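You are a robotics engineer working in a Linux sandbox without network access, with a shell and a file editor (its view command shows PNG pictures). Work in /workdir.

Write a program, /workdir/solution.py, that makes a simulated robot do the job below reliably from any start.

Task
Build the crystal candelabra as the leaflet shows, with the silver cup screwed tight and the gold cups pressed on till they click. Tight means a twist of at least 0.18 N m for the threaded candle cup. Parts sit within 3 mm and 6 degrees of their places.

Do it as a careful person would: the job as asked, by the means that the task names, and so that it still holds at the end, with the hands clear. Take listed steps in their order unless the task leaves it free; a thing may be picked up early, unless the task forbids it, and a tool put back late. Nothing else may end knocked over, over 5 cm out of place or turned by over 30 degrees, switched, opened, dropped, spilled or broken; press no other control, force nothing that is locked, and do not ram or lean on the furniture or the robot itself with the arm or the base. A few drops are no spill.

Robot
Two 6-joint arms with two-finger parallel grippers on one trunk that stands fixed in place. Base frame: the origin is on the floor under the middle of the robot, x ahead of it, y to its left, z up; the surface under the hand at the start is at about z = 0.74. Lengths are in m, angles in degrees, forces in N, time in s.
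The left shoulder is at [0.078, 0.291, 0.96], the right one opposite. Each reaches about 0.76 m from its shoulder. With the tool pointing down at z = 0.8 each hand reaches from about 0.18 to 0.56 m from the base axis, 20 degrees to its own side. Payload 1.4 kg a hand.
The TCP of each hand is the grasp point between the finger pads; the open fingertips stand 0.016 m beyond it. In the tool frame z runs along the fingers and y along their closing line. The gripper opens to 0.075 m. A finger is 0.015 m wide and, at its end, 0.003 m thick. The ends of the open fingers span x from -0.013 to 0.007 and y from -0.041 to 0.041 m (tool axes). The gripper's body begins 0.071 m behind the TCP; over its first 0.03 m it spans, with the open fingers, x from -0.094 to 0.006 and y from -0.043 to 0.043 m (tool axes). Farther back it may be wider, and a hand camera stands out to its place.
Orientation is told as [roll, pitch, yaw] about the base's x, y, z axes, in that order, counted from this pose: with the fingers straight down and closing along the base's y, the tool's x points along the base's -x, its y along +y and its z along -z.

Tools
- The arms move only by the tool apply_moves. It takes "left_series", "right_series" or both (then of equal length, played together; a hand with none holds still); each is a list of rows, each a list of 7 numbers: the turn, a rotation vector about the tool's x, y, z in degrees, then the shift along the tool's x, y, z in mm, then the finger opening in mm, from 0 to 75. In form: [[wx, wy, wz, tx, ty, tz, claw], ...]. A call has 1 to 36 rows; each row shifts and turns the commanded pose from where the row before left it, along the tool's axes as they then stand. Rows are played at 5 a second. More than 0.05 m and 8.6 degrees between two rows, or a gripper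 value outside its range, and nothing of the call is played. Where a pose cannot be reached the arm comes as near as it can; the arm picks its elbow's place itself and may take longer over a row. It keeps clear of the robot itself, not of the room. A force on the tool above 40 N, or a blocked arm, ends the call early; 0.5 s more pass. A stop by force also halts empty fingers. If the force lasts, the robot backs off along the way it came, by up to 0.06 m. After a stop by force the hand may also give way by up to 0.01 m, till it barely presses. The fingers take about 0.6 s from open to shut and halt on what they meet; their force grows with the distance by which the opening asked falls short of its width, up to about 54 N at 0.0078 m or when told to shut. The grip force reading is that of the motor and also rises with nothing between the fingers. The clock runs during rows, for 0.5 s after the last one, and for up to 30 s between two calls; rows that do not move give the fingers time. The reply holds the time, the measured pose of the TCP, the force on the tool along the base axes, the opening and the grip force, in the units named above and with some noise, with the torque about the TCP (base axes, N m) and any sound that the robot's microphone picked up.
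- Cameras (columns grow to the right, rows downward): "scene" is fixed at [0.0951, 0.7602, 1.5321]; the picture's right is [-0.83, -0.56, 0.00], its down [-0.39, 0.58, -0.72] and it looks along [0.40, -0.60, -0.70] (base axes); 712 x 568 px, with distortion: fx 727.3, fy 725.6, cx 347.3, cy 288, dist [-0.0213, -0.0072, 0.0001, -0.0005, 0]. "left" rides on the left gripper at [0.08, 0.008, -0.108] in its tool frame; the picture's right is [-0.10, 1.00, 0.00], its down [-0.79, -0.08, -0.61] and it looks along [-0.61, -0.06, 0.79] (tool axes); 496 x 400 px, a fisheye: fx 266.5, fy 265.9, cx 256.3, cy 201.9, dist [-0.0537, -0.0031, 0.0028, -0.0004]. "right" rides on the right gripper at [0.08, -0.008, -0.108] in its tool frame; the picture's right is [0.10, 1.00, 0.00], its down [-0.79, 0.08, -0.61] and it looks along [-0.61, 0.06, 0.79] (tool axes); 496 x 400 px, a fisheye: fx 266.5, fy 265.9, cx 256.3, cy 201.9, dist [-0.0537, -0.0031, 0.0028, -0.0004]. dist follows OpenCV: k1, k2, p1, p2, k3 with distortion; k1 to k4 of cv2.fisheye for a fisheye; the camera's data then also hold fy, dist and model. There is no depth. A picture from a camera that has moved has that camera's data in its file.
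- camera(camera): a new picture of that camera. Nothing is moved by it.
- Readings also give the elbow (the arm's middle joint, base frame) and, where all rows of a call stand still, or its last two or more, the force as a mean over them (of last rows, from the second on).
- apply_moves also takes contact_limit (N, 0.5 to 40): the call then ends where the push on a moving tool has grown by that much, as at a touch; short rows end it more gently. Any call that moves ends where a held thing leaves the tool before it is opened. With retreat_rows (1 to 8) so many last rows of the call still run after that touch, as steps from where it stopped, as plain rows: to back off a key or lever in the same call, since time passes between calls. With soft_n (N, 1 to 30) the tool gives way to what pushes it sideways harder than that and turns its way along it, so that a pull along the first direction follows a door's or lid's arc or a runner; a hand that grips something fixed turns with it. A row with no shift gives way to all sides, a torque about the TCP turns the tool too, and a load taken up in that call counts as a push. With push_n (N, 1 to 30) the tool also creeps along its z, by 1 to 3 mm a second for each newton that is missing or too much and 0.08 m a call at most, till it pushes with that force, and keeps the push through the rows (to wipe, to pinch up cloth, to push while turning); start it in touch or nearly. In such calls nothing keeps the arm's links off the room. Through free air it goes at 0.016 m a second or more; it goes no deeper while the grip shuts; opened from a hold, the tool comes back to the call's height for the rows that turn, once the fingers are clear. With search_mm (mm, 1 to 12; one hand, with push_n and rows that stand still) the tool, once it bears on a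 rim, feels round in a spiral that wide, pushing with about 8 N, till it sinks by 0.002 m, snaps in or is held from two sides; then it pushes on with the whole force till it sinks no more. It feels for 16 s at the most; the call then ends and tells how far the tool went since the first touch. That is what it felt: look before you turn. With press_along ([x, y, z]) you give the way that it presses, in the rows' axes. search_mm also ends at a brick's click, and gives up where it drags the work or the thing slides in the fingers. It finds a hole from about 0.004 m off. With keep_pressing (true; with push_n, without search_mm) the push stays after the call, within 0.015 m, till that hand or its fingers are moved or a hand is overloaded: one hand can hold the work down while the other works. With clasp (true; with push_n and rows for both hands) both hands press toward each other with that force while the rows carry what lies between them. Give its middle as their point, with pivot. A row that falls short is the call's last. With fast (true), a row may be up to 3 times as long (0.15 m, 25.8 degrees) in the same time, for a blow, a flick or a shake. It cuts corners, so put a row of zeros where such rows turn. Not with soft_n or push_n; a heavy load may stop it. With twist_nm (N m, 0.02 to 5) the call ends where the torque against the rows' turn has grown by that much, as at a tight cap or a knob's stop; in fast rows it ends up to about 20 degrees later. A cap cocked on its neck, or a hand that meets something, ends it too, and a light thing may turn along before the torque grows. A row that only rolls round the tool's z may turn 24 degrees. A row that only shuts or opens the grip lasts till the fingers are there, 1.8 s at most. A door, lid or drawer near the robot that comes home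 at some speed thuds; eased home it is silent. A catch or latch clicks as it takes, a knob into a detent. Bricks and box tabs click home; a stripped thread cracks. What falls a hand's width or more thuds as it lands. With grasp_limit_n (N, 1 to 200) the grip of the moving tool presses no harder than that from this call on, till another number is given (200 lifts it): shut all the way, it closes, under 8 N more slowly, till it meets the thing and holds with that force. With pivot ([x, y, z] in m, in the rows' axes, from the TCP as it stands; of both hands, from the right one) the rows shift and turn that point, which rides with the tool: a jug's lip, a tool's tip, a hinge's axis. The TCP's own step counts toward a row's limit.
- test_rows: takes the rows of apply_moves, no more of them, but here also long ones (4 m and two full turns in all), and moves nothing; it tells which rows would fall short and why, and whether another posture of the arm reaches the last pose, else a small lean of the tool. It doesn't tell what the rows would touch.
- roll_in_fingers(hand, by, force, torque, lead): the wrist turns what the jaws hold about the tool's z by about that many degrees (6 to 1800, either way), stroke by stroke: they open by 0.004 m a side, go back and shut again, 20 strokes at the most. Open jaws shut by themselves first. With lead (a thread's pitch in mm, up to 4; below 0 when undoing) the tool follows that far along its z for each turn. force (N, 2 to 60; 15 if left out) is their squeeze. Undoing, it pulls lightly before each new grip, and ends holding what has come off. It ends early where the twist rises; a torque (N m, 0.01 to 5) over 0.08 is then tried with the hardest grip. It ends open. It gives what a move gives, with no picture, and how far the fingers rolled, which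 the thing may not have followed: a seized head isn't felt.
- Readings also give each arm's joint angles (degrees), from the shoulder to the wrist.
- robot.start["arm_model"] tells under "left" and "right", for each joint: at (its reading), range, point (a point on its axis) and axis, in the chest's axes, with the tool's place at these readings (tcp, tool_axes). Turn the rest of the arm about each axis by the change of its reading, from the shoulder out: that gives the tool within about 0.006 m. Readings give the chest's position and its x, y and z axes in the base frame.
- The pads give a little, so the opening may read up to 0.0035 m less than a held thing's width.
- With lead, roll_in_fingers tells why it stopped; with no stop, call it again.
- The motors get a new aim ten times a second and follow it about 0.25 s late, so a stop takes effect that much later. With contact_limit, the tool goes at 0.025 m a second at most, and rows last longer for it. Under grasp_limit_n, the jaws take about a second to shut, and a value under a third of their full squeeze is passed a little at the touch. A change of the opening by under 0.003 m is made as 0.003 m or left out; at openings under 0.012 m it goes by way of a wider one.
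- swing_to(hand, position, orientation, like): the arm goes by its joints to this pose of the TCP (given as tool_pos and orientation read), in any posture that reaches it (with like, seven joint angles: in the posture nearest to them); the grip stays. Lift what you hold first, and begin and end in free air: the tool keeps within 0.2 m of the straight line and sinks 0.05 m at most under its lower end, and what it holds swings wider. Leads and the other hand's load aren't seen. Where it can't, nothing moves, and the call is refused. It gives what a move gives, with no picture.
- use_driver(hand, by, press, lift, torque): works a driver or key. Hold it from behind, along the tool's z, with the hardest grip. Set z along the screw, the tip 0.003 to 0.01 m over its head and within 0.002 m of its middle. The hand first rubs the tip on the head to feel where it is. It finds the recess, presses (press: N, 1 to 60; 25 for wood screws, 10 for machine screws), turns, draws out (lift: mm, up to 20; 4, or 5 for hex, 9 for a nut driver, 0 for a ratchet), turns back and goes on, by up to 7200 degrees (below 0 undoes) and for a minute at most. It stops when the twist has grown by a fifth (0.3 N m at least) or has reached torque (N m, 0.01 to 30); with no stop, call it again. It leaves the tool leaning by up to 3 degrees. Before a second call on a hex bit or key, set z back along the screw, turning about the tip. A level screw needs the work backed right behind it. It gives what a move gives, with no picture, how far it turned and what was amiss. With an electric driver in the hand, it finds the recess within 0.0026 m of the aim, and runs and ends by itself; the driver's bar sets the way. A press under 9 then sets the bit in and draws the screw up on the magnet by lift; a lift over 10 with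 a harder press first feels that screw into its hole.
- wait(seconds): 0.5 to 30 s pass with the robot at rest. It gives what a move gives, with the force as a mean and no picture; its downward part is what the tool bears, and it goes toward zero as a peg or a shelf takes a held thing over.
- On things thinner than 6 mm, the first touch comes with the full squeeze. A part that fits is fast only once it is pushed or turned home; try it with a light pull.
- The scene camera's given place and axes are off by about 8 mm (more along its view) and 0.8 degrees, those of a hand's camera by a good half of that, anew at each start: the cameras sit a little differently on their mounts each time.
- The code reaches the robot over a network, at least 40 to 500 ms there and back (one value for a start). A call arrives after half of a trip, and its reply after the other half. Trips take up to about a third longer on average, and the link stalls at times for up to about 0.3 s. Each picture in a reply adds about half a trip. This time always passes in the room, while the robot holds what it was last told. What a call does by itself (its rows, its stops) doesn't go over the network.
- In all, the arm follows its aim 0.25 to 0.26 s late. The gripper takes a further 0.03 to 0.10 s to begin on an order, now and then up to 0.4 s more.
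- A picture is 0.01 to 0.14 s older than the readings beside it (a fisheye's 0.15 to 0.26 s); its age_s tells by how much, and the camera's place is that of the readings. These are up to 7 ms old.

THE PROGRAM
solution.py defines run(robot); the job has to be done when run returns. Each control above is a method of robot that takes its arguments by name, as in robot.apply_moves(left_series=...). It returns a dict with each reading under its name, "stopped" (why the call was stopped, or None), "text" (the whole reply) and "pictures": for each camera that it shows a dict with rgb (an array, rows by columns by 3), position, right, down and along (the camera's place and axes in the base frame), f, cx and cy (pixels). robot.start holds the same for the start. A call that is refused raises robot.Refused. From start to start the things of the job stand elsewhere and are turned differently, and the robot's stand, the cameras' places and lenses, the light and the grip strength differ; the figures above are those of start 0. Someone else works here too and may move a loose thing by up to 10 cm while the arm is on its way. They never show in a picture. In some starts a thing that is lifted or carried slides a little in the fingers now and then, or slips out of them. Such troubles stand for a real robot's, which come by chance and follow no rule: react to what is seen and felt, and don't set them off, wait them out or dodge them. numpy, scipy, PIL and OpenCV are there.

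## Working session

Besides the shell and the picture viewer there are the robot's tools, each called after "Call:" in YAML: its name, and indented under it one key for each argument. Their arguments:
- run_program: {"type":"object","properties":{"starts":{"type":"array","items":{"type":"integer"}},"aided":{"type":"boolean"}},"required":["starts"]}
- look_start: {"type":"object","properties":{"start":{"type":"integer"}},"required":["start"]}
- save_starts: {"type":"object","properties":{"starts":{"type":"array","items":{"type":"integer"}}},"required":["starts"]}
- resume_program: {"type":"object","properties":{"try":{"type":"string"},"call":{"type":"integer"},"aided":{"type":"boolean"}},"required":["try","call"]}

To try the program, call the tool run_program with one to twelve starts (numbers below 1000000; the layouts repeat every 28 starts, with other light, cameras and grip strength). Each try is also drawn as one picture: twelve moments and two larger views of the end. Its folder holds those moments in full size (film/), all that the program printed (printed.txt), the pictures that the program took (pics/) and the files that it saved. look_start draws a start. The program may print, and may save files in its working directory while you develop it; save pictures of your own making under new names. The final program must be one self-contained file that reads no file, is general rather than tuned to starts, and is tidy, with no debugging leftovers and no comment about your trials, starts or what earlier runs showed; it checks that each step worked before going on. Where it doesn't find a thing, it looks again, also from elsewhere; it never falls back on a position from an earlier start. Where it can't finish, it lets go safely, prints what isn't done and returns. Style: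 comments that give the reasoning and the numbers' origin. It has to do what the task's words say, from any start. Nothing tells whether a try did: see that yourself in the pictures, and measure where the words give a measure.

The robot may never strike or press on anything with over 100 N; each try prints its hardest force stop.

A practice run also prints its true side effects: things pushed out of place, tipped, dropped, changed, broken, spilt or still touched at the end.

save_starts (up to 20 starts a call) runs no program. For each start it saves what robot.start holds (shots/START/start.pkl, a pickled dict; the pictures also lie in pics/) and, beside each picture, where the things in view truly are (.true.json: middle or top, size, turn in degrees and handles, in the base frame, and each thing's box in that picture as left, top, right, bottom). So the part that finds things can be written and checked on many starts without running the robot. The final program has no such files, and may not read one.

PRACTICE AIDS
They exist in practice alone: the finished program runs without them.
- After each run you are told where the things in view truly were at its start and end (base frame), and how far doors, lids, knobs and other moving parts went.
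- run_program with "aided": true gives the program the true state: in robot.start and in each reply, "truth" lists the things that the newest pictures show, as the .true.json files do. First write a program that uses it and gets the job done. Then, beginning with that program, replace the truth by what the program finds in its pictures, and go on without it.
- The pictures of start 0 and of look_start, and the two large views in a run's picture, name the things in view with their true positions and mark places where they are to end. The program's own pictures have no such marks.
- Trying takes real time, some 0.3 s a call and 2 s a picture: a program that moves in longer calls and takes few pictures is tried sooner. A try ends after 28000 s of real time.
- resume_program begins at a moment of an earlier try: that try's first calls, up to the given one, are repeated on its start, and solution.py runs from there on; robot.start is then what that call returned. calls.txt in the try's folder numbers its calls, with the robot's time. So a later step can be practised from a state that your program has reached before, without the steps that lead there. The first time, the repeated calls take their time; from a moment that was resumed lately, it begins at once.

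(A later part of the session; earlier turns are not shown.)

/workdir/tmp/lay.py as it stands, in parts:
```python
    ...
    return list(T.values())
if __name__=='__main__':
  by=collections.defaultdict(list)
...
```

```bash
cd /workdir; ls -R runs/003_start0 | head -30; head -90 runs/003_start0/printed.txt | cut -c1-200; head -5 runs/003_start0/calls.txt
```

```text
runs/003_start0:
calls.txt
film
film.png
pics
printed.txt
solution.py

runs/003_start0/film:
00_0s.png
01_5s.png
02_11s.png
03_16s.png
04_21s.png
05_26s.png
06_38s.png
07_43s.png
08_48s.png
09_55s.png
10_61s.png
11_61s.png

runs/003_start0/pics:
000_left.json
000_left.png
000_right.json
000_right.png
000_scene.json
000_scene.png
064_left.json
/workdir/runs/003_start0 ['.link', 'solution.py', 'printed.txt', 'pics'] 3.13.15 (main, Aug  5 2026, 12:25:43) [GCC 15.3.0]
['Refused', 'start']
0.0 [0.297, 0.1514, 1.0262] [-0.3, 0.2, -0.3] [-1.4, -0.9, 0.3] [27.7, 11.0, 0.0, 82.0, 87.0, 89.7, 27.5] None ['scene', 'right', 'left']
t: 1.3
left_tool_pos: [0.2975, 0.1512, 0.9672]
left_orientation: [-0.2, 0.3, -0.2]
left_contact_force: [1.4, -1.7, 1.1]
left_ft_torque: [0.02, 0.04, -0.01]
left_finger_gap: 0.0751
left_grasp_force: 0.0
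left_joint angles: [27.7, 10.3, 0.0, 96.3, 73.5, 89.7, 27.6]
left_elbow: [0.119, 0.2689, 1.22]
right_tool_pos: [0.3133, -0.1169, 0.9621]
right_orientation: [0.5, -0.2, 0.2]
right_contact_force: [-0.4, 0.1, 0.0]
right_ft_torque: [0.0, -0.05, -0.01]
right_finger_gap: 0.0751
right_grasp_force: 0.0
right_joint angles: [31.5, 16.6, 0.0, 89.5, 73.4, 89.7, 31.3]
right_elbow: [0.1409, -0.25, 1.2131]
left joints allow a turn about the tool's z of: [150.0, -90.0]
chest position: [0.0001, 0.0001, 0.96]
chest axes: [[1.0, 0.0, 0.0], [0.0, 1.0, 0.0], [0.0, 0.0, 1.0]]
dict_keys(['stopped', 'text', 't', 'left_tool_pos', 'left_orientation', 'left_contact_force', 'left_ft_torque', 'left_finger_gap', 'left_grasp_force', 'left_joint angles', 'left_elbow', 'right_tool_po
1.3 [0.2975, 0.1512, 0.9672] [-0.2, 0.3, -0.2] [1.4, -1.7, 1.1] [27.7, 10.3, 0.0, 96.3, 73.5, 89.7, 27.6] None []
2.3 [0.2967, 0.1512, 0.9664] [-0.2, 0.3, -0.2] [1.2, -0.4, 0.5] [27.8, 10.3, 0.0, 96.5, 73.4, 89.7, 27.6] None []
3.3 [0.2967, 0.1512, 0.9664] [-0.2, 0.4, -0.2] [1.5, -0.8, 0.1] [27.8, 10.2, 0.0, 96.6, 73.4, 89.7, 27.6] None []
4.3 [0.2967, 0.1512, 0.9664] [-0.2, 0.4, -0.2] [0.6, -0.7, 0.8] [27.8, 10.2, 0.0, 96.6, 73.4, 89.7, 27.6] None []
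axis 3
5.3 [0.2958, 0.1515, 0.966] [-0.2, 0.4, -0.2] [2.6, -1.4, 0.9] [27.8, 10.1, 0.0, 96.8, 73.4, 89.7, 27.6] None []
6.3 [0.2946, 0.1514, 0.966] [-0.2, 0.4, -0.4] [2.3, -0.6, 1.1] [27.9, 9.9, 0.0, 97.1, 73.3, 89.7, 27.6] None []
7.3 [0.2938, 0.1513, 0.966] [-0.2, 0.3, -0.4] [2.3, -0.9, 1.4] [28.0, 9.6, 0.0, 97.3, 73.2, 89.7, 27.6] None []
8.3 [0.2924, 0.1513, 0.9659] [-0.2, 0.4, -0.5] [2.4, -1.4, -0.1] [28.1, 9.5, 0.0, 97.6, 73.2, 89.7, 27.6] None []
9.3 [0.2916, 0.1513, 0.9655] [-0.2, 0.4, -0.5] [1.4, -1.3, 0.6] [28.2, 9.3, 0.0, 97.9, 73.1, 89.7, 27.7] None []
10.3 [0.2902, 0.1515, 0.9653] [-0.2, 0.4, -0.5] [2.6, -0.9, -0.4] [28.3, 9.0, 0.0, 98.3, 73.0, 89.7, 27.8] None []
11.3 [0.2901, 0.1516, 0.9661] [-0.2, 0.3, -0.5] [1.7, -0.9, 0.6] [28.3, 8.9, 0.0, 98.3, 73.0, 89.7, 27.8] None []
12.3 [0.2892, 0.1516, 0.9657] [-0.2, 0.4, -0.5] [2.2, -0.7, 0.4] [28.4, 8.8, 0.0, 98.5, 73.0, 89.7, 27.9] None []
13.3 [0.2902, 0.1515, 0.9663] [-0.3, 0.2, -0.4] [-1.2, -0.3, -0.5] [28.3, 8.8, 0.0, 98.3, 73.0, 89.7, 27.9] None []
14.3 [0.291, 0.1515, 0.9663] [-0.3, 0.2, -0.4] [-2.5, 0.9, 0.1] [28.3, 8.9, 0.0, 98.1, 73.0, 89.7, 27.9] None []
15.3 [0.2916, 0.1513, 0.9663] [-0.3, 0.2, -0.3] [-2.0, 0.1, -0.7] [28.2, 9.0, 0.0, 97.9, 73.0, 89.7, 27.9] None []
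16.3 [0.2924, 0.1509, 0.9664] [-0.3, 0.1, -0.3] [-2.0, 1.2, -0.8] [28.2, 9.2, 0.0, 97.7, 73.0, 89.7, 27.9] None []
17.3 [0.2929, 0.1511, 0.9665] [-0.3, 0.1, -0.2] [-0.9, 1.2, -0.6] [28.1, 9.3, 0.0, 97.6, 73.0, 89.7, 27.9] None []
18.3 [0.2948, 0.1506, 0.9663] [-0.3, 0.1, -0.1] [-3.3, 1.8, -1.1] [28.0, 9.7, 0.0, 97.2, 73.1, 89.7, 27.9] None []
19.3 [0.2958, 0.1503, 0.9665] [-0.4, 0.0, -0.1] [-2.7, 1.1, -0.2] [27.9, 9.8, 0.0, 97.0, 73.1, 89.7, 27.9] None []
20.4 [0.2971, 0.1505, 0.9664] [-0.4, 0.0, 0.0] [-2.4, 1.3, -1.3] [27.8, 10.0, 0.0, 96.8, 73.1, 89.7, 27.8] None []
axis 4
21.4 [0.2978, 0.1511, 0.9666] [-0.4, 0.0, 0.0] [-1.3, -0.1, -0.8] [27.7, 10.0, 0.0, 96.8, 73.1, 89.7, 27.7] None []
22.4 [0.2971, 0.152, 0.9665] [-0.3, 0.1, 0.0] [1.8, -1.2, 0.0] [27.6, 9.9, 0.0, 96.9, 73.0, 89.7, 27.6] None []
23.4 [0.2975, 0.1535, 0.9656] [-0.3, 0.2, 0.0] [2.0, -1.1, 0.2] [27.3, 9.9, 0.0, 97.0, 73.0, 89.7, 27.3] None []
24.4 [0.2975, 0.1536, 0.9656] [-0.3, 0.2, 0.0] [2.2, -0.6, 0.7] [27.3, 9.9, 0.0, 97.1, 73.0, 89.7, 27.3] None []
25.4 [0.2972, 0.1555, 0.9657] [-0.3, 0.2, -0.1] [2.1, -1.3, 0.5] [27.1, 9.7, 0.0, 97.3, 73.0, 89.7, 27.0] None []
26.4 [0.2974, 0.1564, 0.9659] [-0.2, 0.2, 0.0] [0.4, -0.5, -1.2] [26.9, 9.7, 0.0, 97.3, 73.1, 89.7, 26.8] None []
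27.4 [0.2976, 0.1573, 0.9655] [-0.2, 0.3, -0.1] [0.5, -1.4, -1.2] [26.7, 9.6, 0.0, 97.4, 73.1, 89.7, 26.7] None []
28.4 [0.2976, 0.1573, 0.966] [-0.3, 0.2, 0.0] [2.4, -0.4, -0.4] [26.7, 9.5, 0.0, 97.4, 73.1, 89.7, 26.7] None []
29.4 [0.2972, 0.1575, 0.9656] [-0.2, 0.2, 0.0] [2.3, -1.4, 1.5] [26.7, 9.5, 0.0, 97.6, 73.0, 89.7, 26.7] None []
30.4 [0.2971, 0.1573, 0.9655] [-0.2, 0.3, -0.1] [1.7, -0.6, 0.2] [26.8, 9.5, 0.0, 97.6, 73.0, 89.7, 26.7] None []
31.4 [0.2962, 0.1563, 0.9656] [-0.2, 0.3, -0.3] [0.7, 0.5, -0.7] [27.0, 9.5, 0.0, 97.5, 73.0, 89.7, 26.7] None []
32.4 [0.2962, 0.1559, 0.9656] [-0.2, 0.2, -0.4] [-3.3, 2.7, -0.8] [27.1, 9.6, 0.0, 97.5, 73.0, 89.7, 26.7] None []
33.4 [0.2961, 0.1544, 0.9658] [-0.3, 0.2, -0.5] [-1.9, 2.3, -0.9] [27.4, 9.7, 0.0, 97.4, 73.0, 89.7, 26.9] None []
34.4 [0.2967, 0.154, 0.9661] [-0.3, 0.1, -0.5] [-2.6, 1.4, -1.4] [27.4, 9.8, 0.0, 97.2, 73.1, 89.7, 26.9] None []
35.4 [0.2969, 0.1524, 0.966] [-0.3, 0.1, -0.5] [-2.5, 1.4, -0.7] [27.6, 9.9, 0.0, 96.9, 73.1, 89.7, 27.1] None []
36.4 [0.2968, 0.1512, 0.9663] [-0.3, 0.1, -0.5] [-1.0, 0.8, -1.0] [27.8, 10.0, 0.0, 96.9, 73.1, 89.7, 27.3] None []
axis 5
37.4 [0.2969, 0.1514, 0.9661] [-0.3, 0.1, -0.5] [0.0, 0.5, 0.2] [27.7, 10.0, 0.0, 96.9, 73.0, 89.7, 27.3] None []
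38.4 [0.2966, 0.1511, 0.9646] [-0.3, 0.2, -0.5] [-2.3, 1.8, -0.7] [27.8, 10.1, 0.0, 97.2, 72.9, 89.7, 27.3] None []
39.4 [0.297, 0.151, 0.9644] [-0.3, 0.2, -0.5] [1.6, -1.0, 0.3] [27.8, 10.1, 0.0, 97.2, 72.7, 89.7, 27.3] None []
40.4 [0.2969, 0.1511, 0.9629] [-0.3, 0.1, -0.5] [0.0, -0.9, 0.6] [27.8, 10.1, 0.0, 97.4, 72.5, 89.7, 27.3] None []
41.4 [0.2965, 0.1519, 0.9616] [-0.3, 0.2, -0.4] [0.2, -0.1, 0.4] [27.8, 10.1, 0.0, 97.8, 72.2, 89.7, 27.3] None []
42.4 [0.2966, 0.1516, 0.9614] [-0.3, 0.2, -0.4] [0.4, 0.5, 1.2] [27.8, 10.1, 0.0, 97.8, 72.2, 89.7, 27.3] None []
43.4 [0.2965, 0.1512, 0.9606] [-0.3, 0.2, -0.5] [0.6, 0.7, 0.7] [27.8, 10.1, 0.0, 98.0, 71.9, 89.7, 27.4] None []
44.4 [0.2966, 0.1512, 0.9596] [-0.3, 0.2, -0.5] [0.0, 0.6, 1.3] [27.8, 10.2, 0.0, 98.2, 71.7, 89.7, 27.4] None []
45.4 [0.2966, 0.1515, 0.9598] [-0.3, 0.2, -0.4] [1.0, -0.6, 0.7] [27.8, 10.1, 0.0, 98.2, 71.8, 89.7, 27.3] None []
46.4 [0.2968, 0.1512, 0.9598] [-0.3, 0.2, -0.5] [-1.4, 1.3, -1.0] [27.8, 10.2, 0.0, 98.1, 71.8, 89.7, 27.4] None []
47.4 [0.2967, 0.1513, 0.9603] [-0.3, 0.2, -0.4] [-0.8, 0.8, -0.9] [27.8, 10.1, 0.0, 98.0, 71.8, 89.7, 27.3] None []
48.4 [0.2976, 0.1507, 0.9621] [-0.4, 0.0, -0.5] [-1.7, 1.2, -1.5] [27.8, 10.2, 0.0, 97.5, 72.1, 89.7, 27.4] None []
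49.4 [0.2968, 0.151, 0.9626] [-0.3, 0.1, -0.5] [0.2, 0.7, -0.7] [27.8, 10.1, 0.0, 97.5, 72.3, 89.7, 27.4] None []
50.4 [0.2972, 0.1512, 0.963] [-0.3, 0.1, -0.4] [-1.2, -1.0, -0.4] [27.8, 10.2, 0.0, 97.4, 72.4, 89.7, 27.3] None []
51.4 [0.2971, 0.1508, 0.9641] [-0.3, 0.1, -0.5] [-0.7, 0.6, -0.9] [27.8, 10.1, 0.0, 97.1, 72.7, 89.7, 27.4] None []
52.4 [0.2973, 0.1509, 0.9657] [-0.3, 0.1, -0.4] [-0.9, 0.2, -1.3] [27.8, 10.1, 0.0, 96.8, 73.0, 89.7, 27.4] None []
t: 55.2
left_tool_pos: [0.2974, 0.1508, 0.9658]
left_orientation: [-0.4, 0.0, -0.4]
left_contact_force: [-0.4, -0.1, -0.7]
left_mean force: [-0.74, 0.8, -0.63]
left_ft_torque: [0.0, -0.04, -0.02]
left_finger_gap: 0.0751
left_grasp_force: 0.1
left_joint angles: [27.8, 10.1, 0.0, 96.8, 73.0, 89.7, 27.4]
left_elbow: [0.1191, 0.2691, 1.22]
right_tool_pos: [0.3133, -0.117, 0.962]
1 1.3 s apply_moves
2 2.3 s apply_moves
3 3.3 s apply_moves
4 4.3 s apply_moves
5 5.3 s apply_moves
```

```bash
cd /workdir; cat > src/x_base.py <<'E'
import math, pickle
import numpy as np, cv2
from scipy.spatial.transform import Rotation as Rot
SIDE={'left':1.0,'right':-1.0}
def rx(a): c,s=math.cos(a),math.sin(a); return np.array([[1,0,0],[0,c,-s],[0,s,c]])
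def ry(a): c,s=math.cos(a),math.sin(a); return np.array([[c,0,s],[0,1,0],[-s,0,c]])
def rz(a): c,s=math.cos(a),math.sin(a); return np.array([[c,-s,0],[s,c,0],[0,0,1]])
def rv(w): return cv2.Rodrigues(np.asarray(w,float))[0]
def lg(R): return Rot.from_matrix(R).as_rotvec()
DOWN=np.diag([-1.,1,-1])
rad=math.radians
def ori(r,p,y): return rz(rad(y))@ry(rad(p))@rx(rad(r))@DOWN
T0=np.array([[0,0,1.],[0,1,0],[-1,0,0]])
LO=np.radians([-148,-88,-88,-88,-88,-118]); HI=np.radians([148,118,85,88,88,118])
def joints(hand,j):
    s=SIDE[hand]
    return np.radians([-s*j[0],j[1],j[3]-90,j[4],s*(j[5]-90),-s*j[6]])
def fk(hand,q):
    p=np.array([.06,.3*SIDE[hand],.96]);R=rz(q[0])
    p=p+R@[.02,0,0];R=R@ry(q[1]);p=p+R@[0,0,.264];R=R@ry(q[2]);p=p+R@[.245,0,.06]
    R=R@ry(q[3]);p=p+R@[.074,0,0];R=R@rz(q[4])@rx(q[5]);p=p+R@[.1663,0,-.044]
    return R@T0,p
def ik(hand,R,p):
    W=p-R@[.044,0,.1663]-[.06,.3*SIDE[hand],.96]
    a=math.atan2(W[1],W[0]);L=rz(-a)@R@T0.T
    e=math.asin(np.clip(L[1,0],-1,1));pt=math.atan2(-L[2,0],L[0,0]);f=math.atan2(-L[1,2],L[1,1])
    x=math.hypot(W[0],W[1])-.02-.074*math.cos(pt);z=W[2]+.074*math.sin(pt)
    l1,l2=.264,math.hypot(.245,.06);d=math.hypot(x,z)
    if not abs(l1-l2)<d<l1+l2: return None
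    b=math.atan2(x,z)-math.acos((l1*l1+d*d-l2*l2)/(2*l1*d))
    c=math.pi-math.acos((l1*l1+l2*l2-d*d)/(2*l1*l2))-math.atan2(.245,.06)
    return np.array([a,b,c,pt-b-c,e,f])
def ok(q,m=2): return q is not None and (q>LO+rad(m)).all() and (q<HI-rad(m)).all()
class Arm:
    def __init__(s,bot,hand):
        s.bot,s.hand=bot,hand;s.grip=75.;s.sync()
    def read(s):
        r=s.bot.last
        return ori(*r[s.hand+'_orientation']),np.array(r[s.hand+'_tool_pos'])
    def q(s): return joints(s.hand,s.bot.last[s.hand+'_joint angles'])
    def sync(s): s.R,s.p=s.read()
    def rows(s,poses):
        out=[]
        for R,p in poses:
            w=lg(s.R.T@R);t=s.R.T@(p-s.p)
            out.append([*np.degrees(w),*(t*1000),s.grip]);s.R,s.p=R,p
        return [[float(v) for v in r] for r in out]
    def play(s,poses,**kw):
        for i in range(0,len(poses),36):
            r=s.bot.call('apply_moves',**{s.hand+'_series':s.rows(poses[i:i+36])},**kw)
            if r['stopped']: print('stopped',r['stopped']);s.sync();break
        return r
    def line(s,R,p,step=.03,hold=1,**kw):
        p=np.array(p,float);w=lg(s.R.T@R)
        n=max(1,math.ceil(np.linalg.norm(p-s.p)/step),math.ceil(np.linalg.norm(w)/rad(8)))
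        return s.play([(s.R@rv(w*k/n),s.p+(p-s.p)*k/n) for k in range(1,n+1)]+[(R,p)]*hold,**kw)
    def jmove(s,R,p,hold=2):
        q1=ik(s.hand,R,np.array(p,float))
        if not ok(q1): print('unreach',s.hand,p,None if q1 is None else np.degrees(q1).round());return None
        q0=ik(s.hand,s.R,s.p)
        for n in range(1,200):
            P=[fk(s.hand,q0+(q1-q0)*k/n) for k in range(n+1)]
            if all(np.linalg.norm(a[1]-b[1])<.04 and np.linalg.norm(lg(a[0].T@b[0]))<rad(8) for a,b in zip(P,P[1:])):break
        return s.play(P[1:]+[P[-1]]*hold)
    def claw(s,g,**kw):
        s.grip=g;return s.play([(s.R,s.p)],**kw)
class Bot:
    def __init__(s,robot):
        s.robot=robot;s.last=robot.start;s.log=[];s.arm={h:Arm(s,h) for h in SIDE}
    def call(s,name,**kw):
        r=getattr(s.robot,name)(**kw)
        if 't' in r: s.last=r
        return r
    def shot(s,cam,tag=''):
        r=s.robot.camera(camera=cam);p=r['pictures'][cam]
        s.log.append(dict(tag=tag,cam=cam,pic=p,read={k:v for k,v in s.last.items() if k not in('pictures','text')},truth=r.get('truth')))
        return p
    def save(s): pickle.dump(s.log,open('log.pkl','wb'))
E
cat > tmp/e2.py <<'E'
def run(robot):
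    b=Bot(robot);L,Rr=b.arm['left'],b.arm['right']
    def go(a,o,p,tag):
        r=a.jmove(ori(*o),p)
        if r is None: return
        R,pp=a.read();print(tag,len(b.log),(pp-p).round(4),np.degrees(lg(R@ori(*o).T)).round(1),(fk(a.hand,a.q())[1]-pp).round(4),r['stopped'])
        b.shot(a.hand,tag)
    go(Rr,(0,0,0),[.3,-.45,.96],'park')
    go(L,(0,0,0),[.40,.275,.83],'arm')
    go(L,(0,0,0),[.42,.17,.82],'armend')
    go(L,(0,-40,-10),[.40,.17,.81],'armend2')
    go(L,(0,-40,0),[.40,.275,.81],'arm2')
    go(L,(0,0,0),[.505,.294,.80],'drop')
    go(L,(0,0,0),[.505,.294,.765],'drop')
    go(L,(0,0,0),[.5,.4,.9],'up')
    go(L,(0,0,0),[.494,.473,.795],'ball')
    go(L,(0,-20,0),[.45,.2,.97],'up')
    go(L,(0,-30,-20),[.593,.098,.945],'rod')
    go(L,(0,-60,-20),[.58,.103,.935],'rod')
    go(L,(0,-60,0),[.66,.2,.97],'leaf')
    go(L,(0,-40,0),[.70,.17,.93],'leaf')
    go(L,(0,-40,0),[.70,.17,.88],'leaf')
    go(L,(0,-40,0),[.66,.2,.99],'leaf')
    go(L,(0,-20,0),[.35,.4,.97],'park')
    go(Rr,(0,0,0),[.32,-.28,.9],'cup')
    go(Rr,(0,0,0),[.33,-.25,.80],'cup')
    go(Rr,(0,0,0),[.44,-.25,.80],'cup')
    go(Rr,(0,0,20),[.405,-.082,.79],'dish')
    go(Rr,(0,0,20),[.503,-.009,.80],'ring')
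    go(Rr,(0,-30,20),[.58,-.03,.81],'cup')
    go(Rr,(0,-30,20),[.58,-.05,.95],'up')
    go(Rr,(0,-40,10),[.70,-.05,.95],'leaf')
    go(Rr,(0,-40,10),[.69,-.03,.88],'leaf')
    go(Rr,(0,-30,20),[.58,-.1,.95],'up')
    go(Rr,(0,-30,0),[.575,-.263,.89],'candle')
    for g in (50,30,15,0):
        Rr.claw(g);b.shot('right','grip')
    b.save()
E
cat src/x_base.py tmp/e2.py > solution.py
```

```text
(no output)
```

Call:
run_program:
  starts: [0]
  aided: true

```text
start 0: the program ran to its end; ended at 61 s after 48 calls; force stops 0; side effects: none; picture: runs/004_start0/film.png
truly, at the start (base frame, m): candelabra foot middle [0.593, 0.098, 0.825], turned 177.0 degrees; large crystal ball middle [0.558, 0.48, 0.757], turned 179.0 degrees; spacer ring middle [0.503, -0.009, 0.747], turned 154.0 degrees; large crystal ball middle [0.494, -0.072, 0.757], turned -54.0 degrees; cross arm middle [0.375, 0.275, 0.761], turned -90.0 degrees; small crystal ball middle [0.494, 0.473, 0.755], turned 12.0 degrees; drip dish middle [0.405, -0.082, 0.746], turned 130.0 degrees; drip dish middle [0.264, -0.048, 0.746], turned -59.0 degrees; drip dish middle [0.314, -0.134, 0.746], turned -173.0 degrees; taper candle middle [0.579, -0.202, 0.798], turned -92.0 degrees; taper candle middle [0.577, -0.263, 0.798], turned -92.0 degrees; taper candle middle [0.574, -0.325, 0.798], turned -92.0 degrees; crystal drop middle [0.505, 0.294, 0.746], turned -125.0 degrees; crystal drop middle [0.456, 0.045, 0.746], turned 74.0 degrees; crystal drop middle [0.727, 0.462, 0.746], turned -122.0 degrees; crystal drop middle [0.627, 0.453, 0.746], turned 91.0 degrees
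truly, at the end (base frame, m): candelabra foot middle [0.593, 0.098, 0.825], turned 177.0 degrees; large crystal ball middle [0.558, 0.48, 0.757], turned 179.0 degrees; spacer ring middle [0.503, -0.009, 0.747], turned 154.0 degrees; large crystal ball middle [0.494, -0.072, 0.757], turned -54.0 degrees; cross arm middle [0.377, 0.332, 0.761], turned -92.0 degrees; small crystal ball middle [0.494, 0.473, 0.755], turned 12.0 degrees; drip dish middle [0.405, -0.082, 0.746], turned 130.0 degrees; drip dish middle [0.264, -0.048, 0.746], turned -59.0 degrees; drip dish middle [0.314, -0.134, 0.746], turned -173.0 degrees; taper candle middle [0.579, -0.202, 0.798], turned -92.0 degrees; taper candle middle [0.577, -0.263, 0.798], turned -92.0 degrees; taper candle middle [0.574, -0.325, 0.798], turned -92.0 degrees; crystal drop middle [0.505, 0.294, 0.746], turned -125.0 degrees; crystal drop middle [0.456, 0.045, 0.746], turned 74.0 degrees; crystal drop middle [0.727, 0.462, 0.746], turned -122.0 degrees; crystal drop middle [0.627, 0.453, 0.746], turned 91.0 degrees
park 0 [-0.0012 -0.0004 -0.0002] [ 0.   0.3 -0.2] [0.0003 0.     0.0003] None
arm 1 [0.0003 0.0006 0.0009] [-0.   0.1  0.3] [ 0.0001 -0.      0.0001] None
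armend 2 [0.0012 0.     0.0001] [-0.2 -0.2 -0.3] [0.0002 0.0002 0.0002] None
armend2 3 [-0.001  -0.0003 -0.0013] [-0.3  0.5  0.1] [0.0001 0.0001 0.    ] None
arm2 4 [-0.0007  0.0005 -0.0025] [-0.   0.5  0.2] [ 0.0003 -0.      0.0003] None
drop 5 [-0.0003  0.001   0.0008] [ 0.2 -0.3  0.2] [0.0001 0.0002 0.0002] None
drop 6 [0.     0.0015 0.0019] [ 0.2 -0.2  0.3] [ 0.     -0.0003  0.0004] None
unreach left [0.5, 0.4, 0.9] [ 12.  59. -55.  86.   0.  12.]
ball 7 [-0.0016  0.003   0.001 ] [ 0.4 -0.2  0.5] [-0.     -0.0001 -0.0003] None
up 8 [-0.0013  0.0008 -0.0001] [-0.1  0.4 -0.2] [-0.0003 -0.0001  0.0002] None
rod 9 [-0.0014  0.0017 -0.0013] [0.4 0.6 0.4] [-0.0004 -0.0001 -0.0003] None
rod 10 [ 0.0003  0.0008 -0.0008] [-0.2 -0.2  0.1] [-0.0001 -0.0004  0.0001] None
leaf 11 [ 0.0002 -0.0005  0.0025] [-0.  -0.3 -0.3] [ 0.0002  0.0002 -0.0001] None
unreach left [0.7, 0.17, 0.93] None
unreach left [0.7, 0.17, 0.88] None
unreach left [0.66, 0.2, 0.99] None
park 12 [ 0.002   0.001  -0.0005] [ 0.5 -0.1  0.5] [-0.0001 -0.0001 -0.0005] None
cup 13 [-0.0007  0.0001  0.    ] [0.4 0.1 0.2] [ 0.0003 -0.0001  0.0001] None
cup 14 [-0.0003  0.0004  0.001 ] [0.5 0.  0.3] [-0.0001  0.     -0.0001] None
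cup 15 [0.0003 0.0023 0.0002] [ 0.5 -0.4 -0.2] [0.0001 0.0003 0.0003] None
dish 16 [-0.0005  0.0017  0.0006] [ 0.3 -0.1  0.1] [-0.0001  0.0004  0.0003] None
unreach right [0.503, -0.009, 0.8] None
cup 17 [-0.0009  0.0009 -0.0003] [0.  0.1 0. ] [0.     0.0004 0.0002] None
unreach right [0.58, -0.05, 0.95] None
unreach right [0.7, -0.05, 0.95] None
unreach right [0.69, -0.03, 0.88] None
up 18 [ 0.0019  0.0015 -0.0003] [-0.2 -0.2 -0.3] [-0.0002 -0.0002  0.    ] None
candle 19 [-0.0016 -0.0008 -0.0018] [-0.1  0.6  0.6] [0.     0.0003 0.0002] None
```

```bash
cd /workdir; cat > tmp/sheet.py <<'E'
import sys,pickle,cv2,numpy as np
def sheet(ims,cols,out,scale=1,labels=None):
    ims=[cv2.resize(i,None,fx=scale,fy=scale,interpolation=cv2.INTER_CUBIC) if scale!=1 else i.copy() for i in ims]
    h=max(i.shape[0] for i in ims);w=max(i.shape[1] for i in ims)
    rows=(len(ims)+cols-1)//cols;G=np.zeros((rows*h,cols*w,3),np.uint8)
    for k,i in enumerate(ims):
        i=np.ascontiguousarray(i)
        if labels: cv2.putText(i,str(labels[k]),(4,16),0,.5,(0,255,0),1,cv2.LINE_AA)
        G[k//cols*h:k//cols*h+i.shape[0],k%cols*w:k%cols*w+i.shape[1]]=i
    cv2.imwrite(out,G[:,:,::-1])
if __name__=='__main__':
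    L=pickle.load(open(sys.argv[1]+'/log.pkl','rb'));idx=eval(sys.argv[2])
    sheet([L[i]['pic']['rgb'] for i in idx],int(sys.argv[3]),'tmp/a.png',float(sys.argv[4]) if len(sys.argv)>4 else 1,[f"{i} {L[i]['tag']}" for i in idx])
E
python3 tmp/sheet.py runs/004_start0 'range(1,13)' 4; cp tmp/a.png tmp/b.png;  python3 tmp/sheet.py runs/004_start0 'range(13,24)' 4
```

```text
(no output)
```

View /workdir/tmp/b.png

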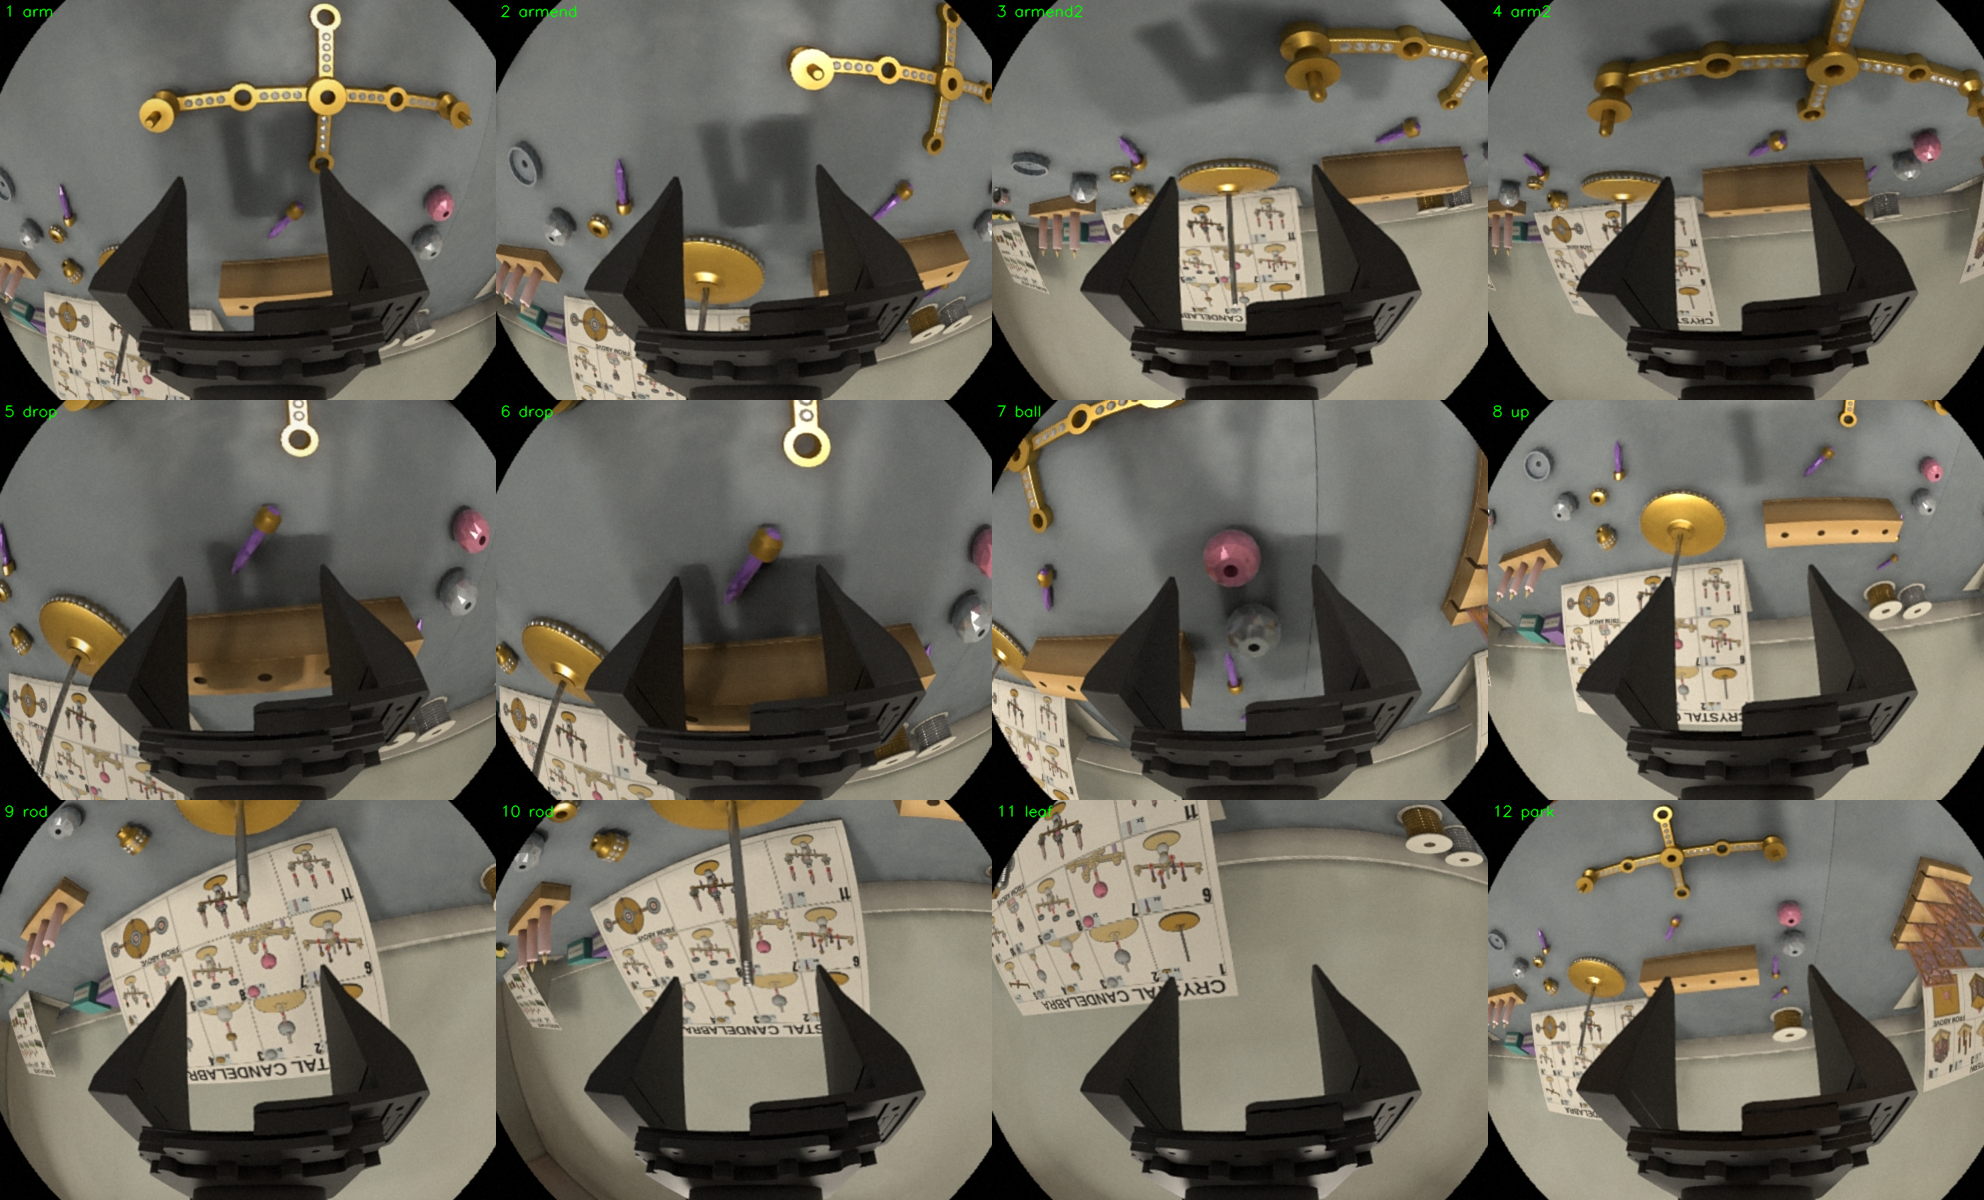

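View /workdir/tmp/a.png

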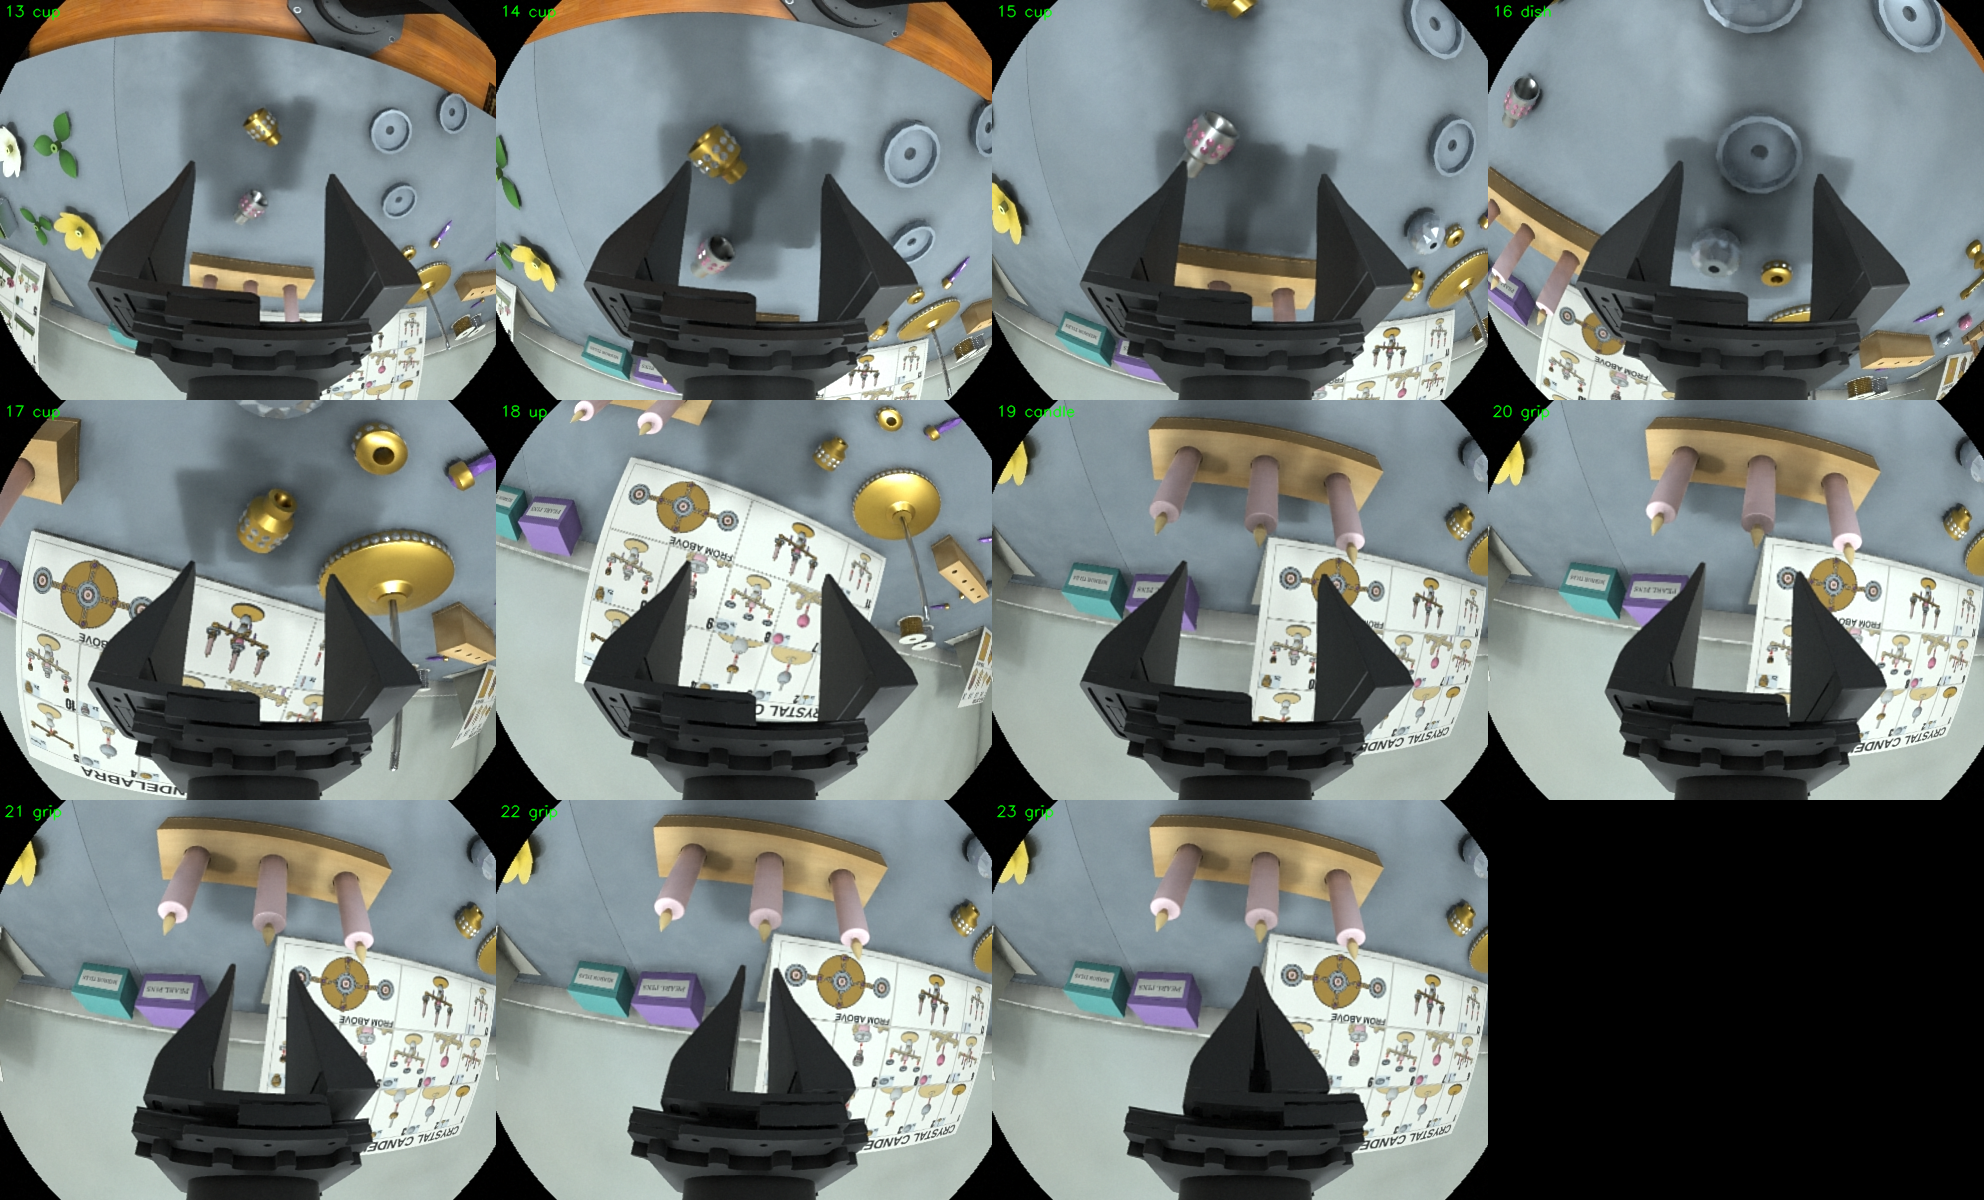

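```bash
cd /workdir; cat > tmp/camm.py <<'E'
import numpy as np,cv2
def Rc(p): return np.array([p['right'],p['down'],p['along']]).T
def projc(p,X):
    X=np.atleast_2d(X);k=p['dist']
    if p['model']=='fisheye':
        r=np.hypot(X[:,0],X[:,1]);th=np.arctan2(r,X[:,2]);t2=th*th
        s=th*(1+t2*(k[0]+t2*(k[1]+t2*(k[2]+t2*k[3]))))/np.maximum(r,1e-12)
        return np.c_[p['cx']+p['f']*X[:,0]*s,p['cy']+p['fy']*X[:,1]*s]
    x,y=X[:,0]/X[:,2],X[:,1]/X[:,2];r2=x*x+y*y;s=1+r2*(k[0]+r2*(k[1]+r2*k[4]))
    return np.c_[p['cx']+p['f']*(x*s+2*k[2]*x*y+k[3]*(r2+2*x*x)),p['cy']+p['fy']*(y*s+k[2]*(r2+2*y*y)+2*k[3]*x*y)]
def proj(p,X): return projc(p,(np.atleast_2d(X)-p['position'])@Rc(p))
def rayc(p,uv):
    uv=np.atleast_2d(np.asarray(uv,float));k=p['dist']
    x=(uv[:,0]-p['cx'])/p['f'];y=(uv[:,1]-p['cy'])/p['fy'];d=np.hypot(x,y)
    if p['model']=='fisheye':
        th=d.copy()
        for _ in range(10):
            t2=th*th;th=d/(1+t2*(k[0]+t2*(k[1]+t2*(k[2]+t2*k[3]))))
        s=np.sin(th)/np.maximum(d,1e-12);return np.c_[x*s,y*s,np.cos(th)]
    K=np.array([[p['f'],0,p['cx']],[0,p['fy'],p['cy']],[0,0,1]])
    n=cv2.undistortPoints(uv[:,None],K,np.array(k))[:,0];v=np.c_[n,np.ones(len(n))];return v/np.linalg.norm(v,axis=1)[:,None]
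def ray(p,uv): return rayc(p,uv)@Rc(p).T
def view(p,uv,fov,n=400,up=None):
    """pinhole crop looking at pixel uv"""
    z=rayc(p,uv)[0];y=np.array([0,1.,0]) if up is None else -Rc(p).T@np.array(up,float);x=np.cross(y,z);x/=np.linalg.norm(x);y=np.cross(z,x)
    g=(np.arange(n)-(n-1)/2)/(n/2)*np.tan(np.radians(fov/2));a,b=np.meshgrid(g,g)
    m=projc(p,a.reshape(-1,1)*x+b.reshape(-1,1)*y+z).astype('f4').reshape(n,n,2)
    return cv2.remap(p['rgb'],m[...,0],m[...,1],cv2.INTER_LANCZOS4)
E
cat > tmp/t.py <<'E'
import pickle,sys;sys.path.insert(0,'tmp')
from camm import *;from sheet import sheet
L=pickle.load(open('runs/004_start0/log.pkl','rb'))
print(L[3]['truth'] if L[3]['truth'] is None else [ (t['name']) for t in L[3]['truth']])
for i,uv in [(17,(120,215))]: pass
V=[view(L[17]['pic'],(100,210),35,600,(0,0,1)),view(L[17]['pic'],(240,235),25,600,(0,0,1)),view(L[3]['pic'],(345,70),40,600,(0,0,1)),
view(L[6]['pic'],(258,160),25,600,(0,0,1)),view(L[17]['pic'],(268,120),22,600,(0,0,1)),view(L[15]['pic'],(217,145),22,600,(0,0,1))]
sheet(V,3,'tmp/a.png')
E
python3 tmp/t.py
```

```text
['candelabra foot', 'large crystal ball', 'spacer ring', 'large crystal ball', 'cross arm', 'small crystal ball', 'drip dish', 'drip dish', 'drip dish', 'taper candle', 'taper candle', 'taper candle', 'crystal drop', 'crystal drop', 'crystal drop', 'crystal drop']
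```

View /workdir/tmp/a.png

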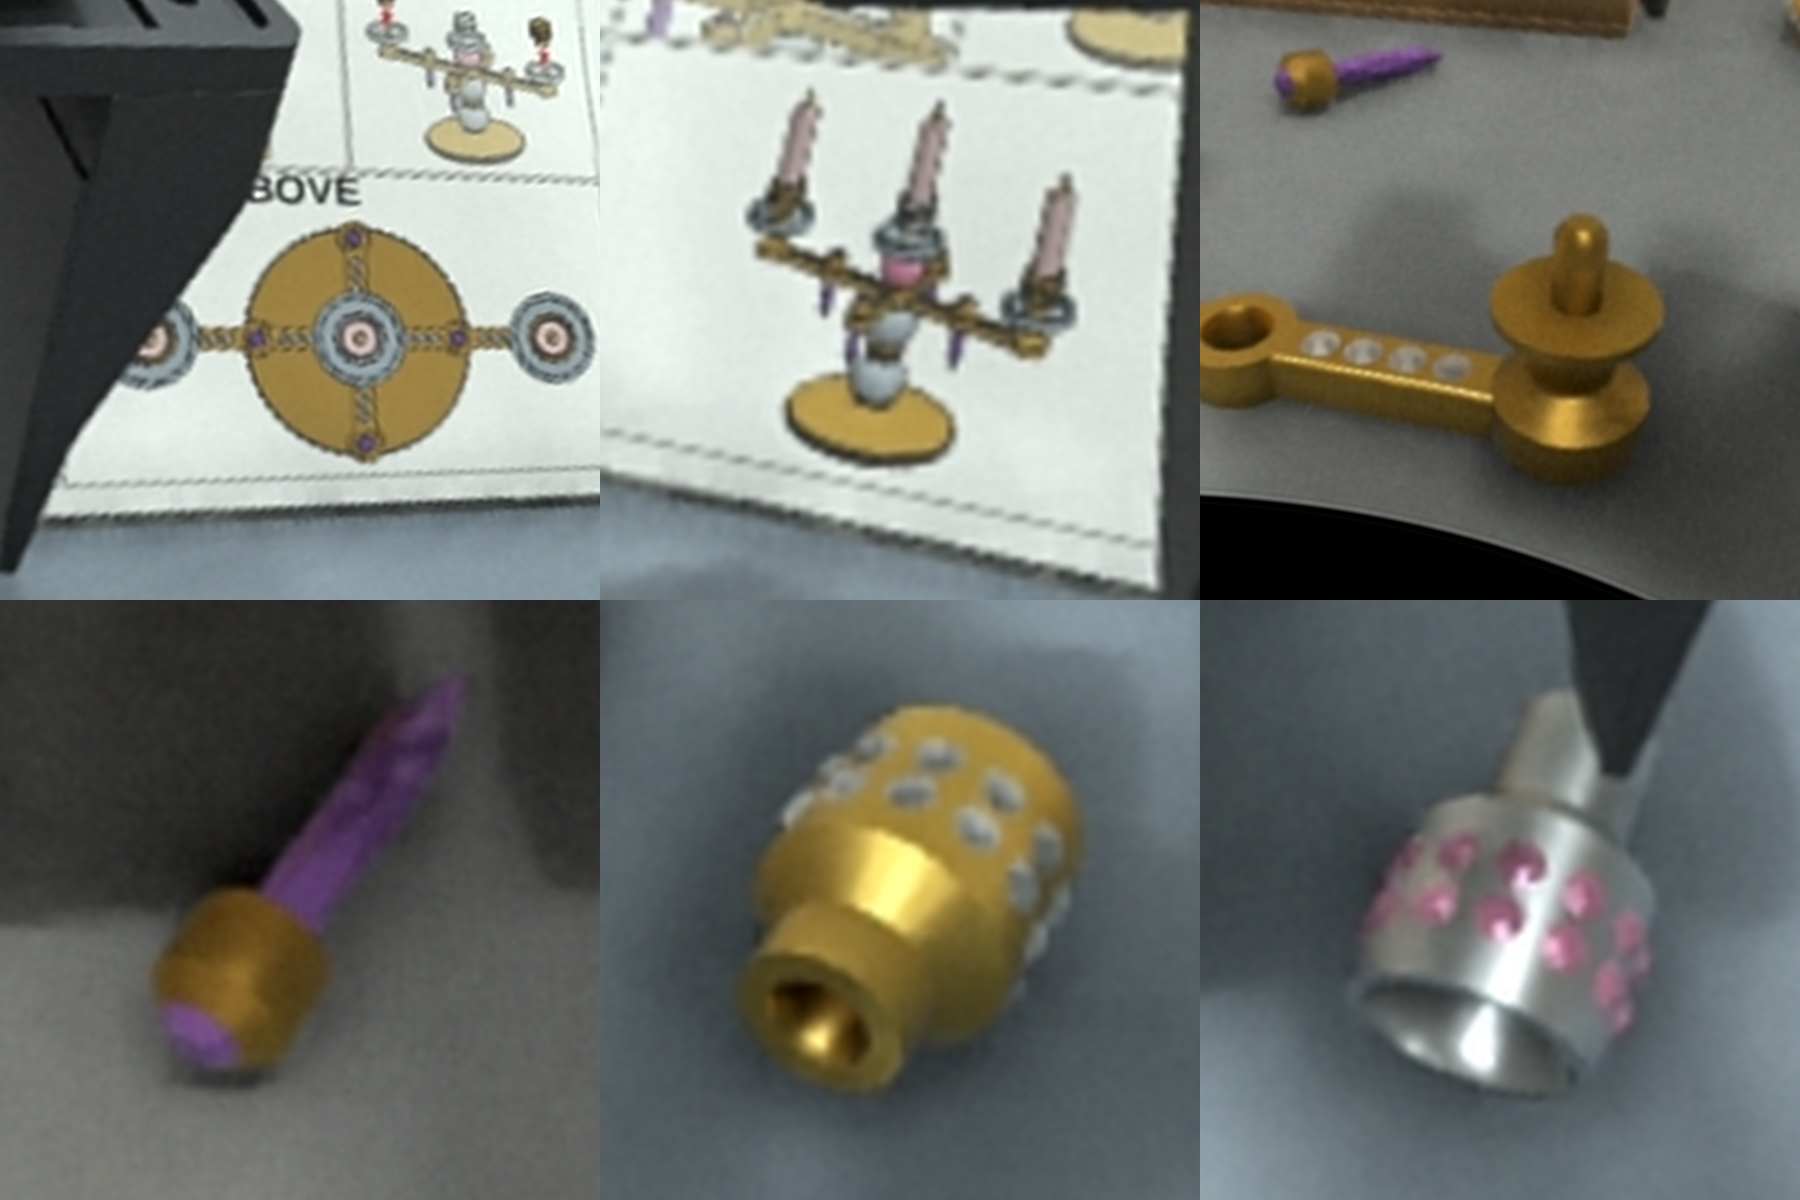

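```bash
cd /workdir; cat > tmp/t.py <<'E'
import pickle,sys;sys.path.insert(0,'tmp');sys.path.insert(0,'src')
from camm import *;from x_base import *
from scipy.optimize import least_squares
np.set_printoptions(precision=1,suppress=True,linewidth=170)
L=pickle.load(open('runs/004_start0/log.pkl','rb'))
for i,e in enumerate(L):
    p=e['pic'];T=[t for t in e['truth'] if 'box' in t and t['name'] not in('cross arm','candelabra foot') and min(t['box'][:2])>2 and t['box'][2]<494 and t['box'][3]<398]
    if len(T)<5: continue
    X=np.array([t['centre'] for t in T]);U=np.array([[(t['box'][0]+t['box'][2])/2,(t['box'][1]+t['box'][3])/2] for t in T])
    h=e['cam'];tp=np.array(e['read'][h+'_tool_pos']);Rt=ori(*e['read'][h+'_orientation'])
    def f(x):
        D=rv(x[:3]);c=tp+D@(p['position']-tp)+x[3:]
        return (projc(p,(X-c)@(D@Rc(p)))-U).ravel()
    s=least_squares(f,np.zeros(6),loss='soft_l1')
    print(i,h,len(T),'raw',np.abs(f(np.zeros(6))).mean().round(1),'fit',np.abs(s.fun).mean().round(2),'rot',np.degrees(s.x[:3]),'rot_tool',np.degrees(Rt.T@s.x[:3]),'tcp',s.x[3:]*1000,np.degrees(joints(h,e['read'][h+'_joint angles'])).round())
E
python3 tmp/t.py
```

```text
(no output)
```

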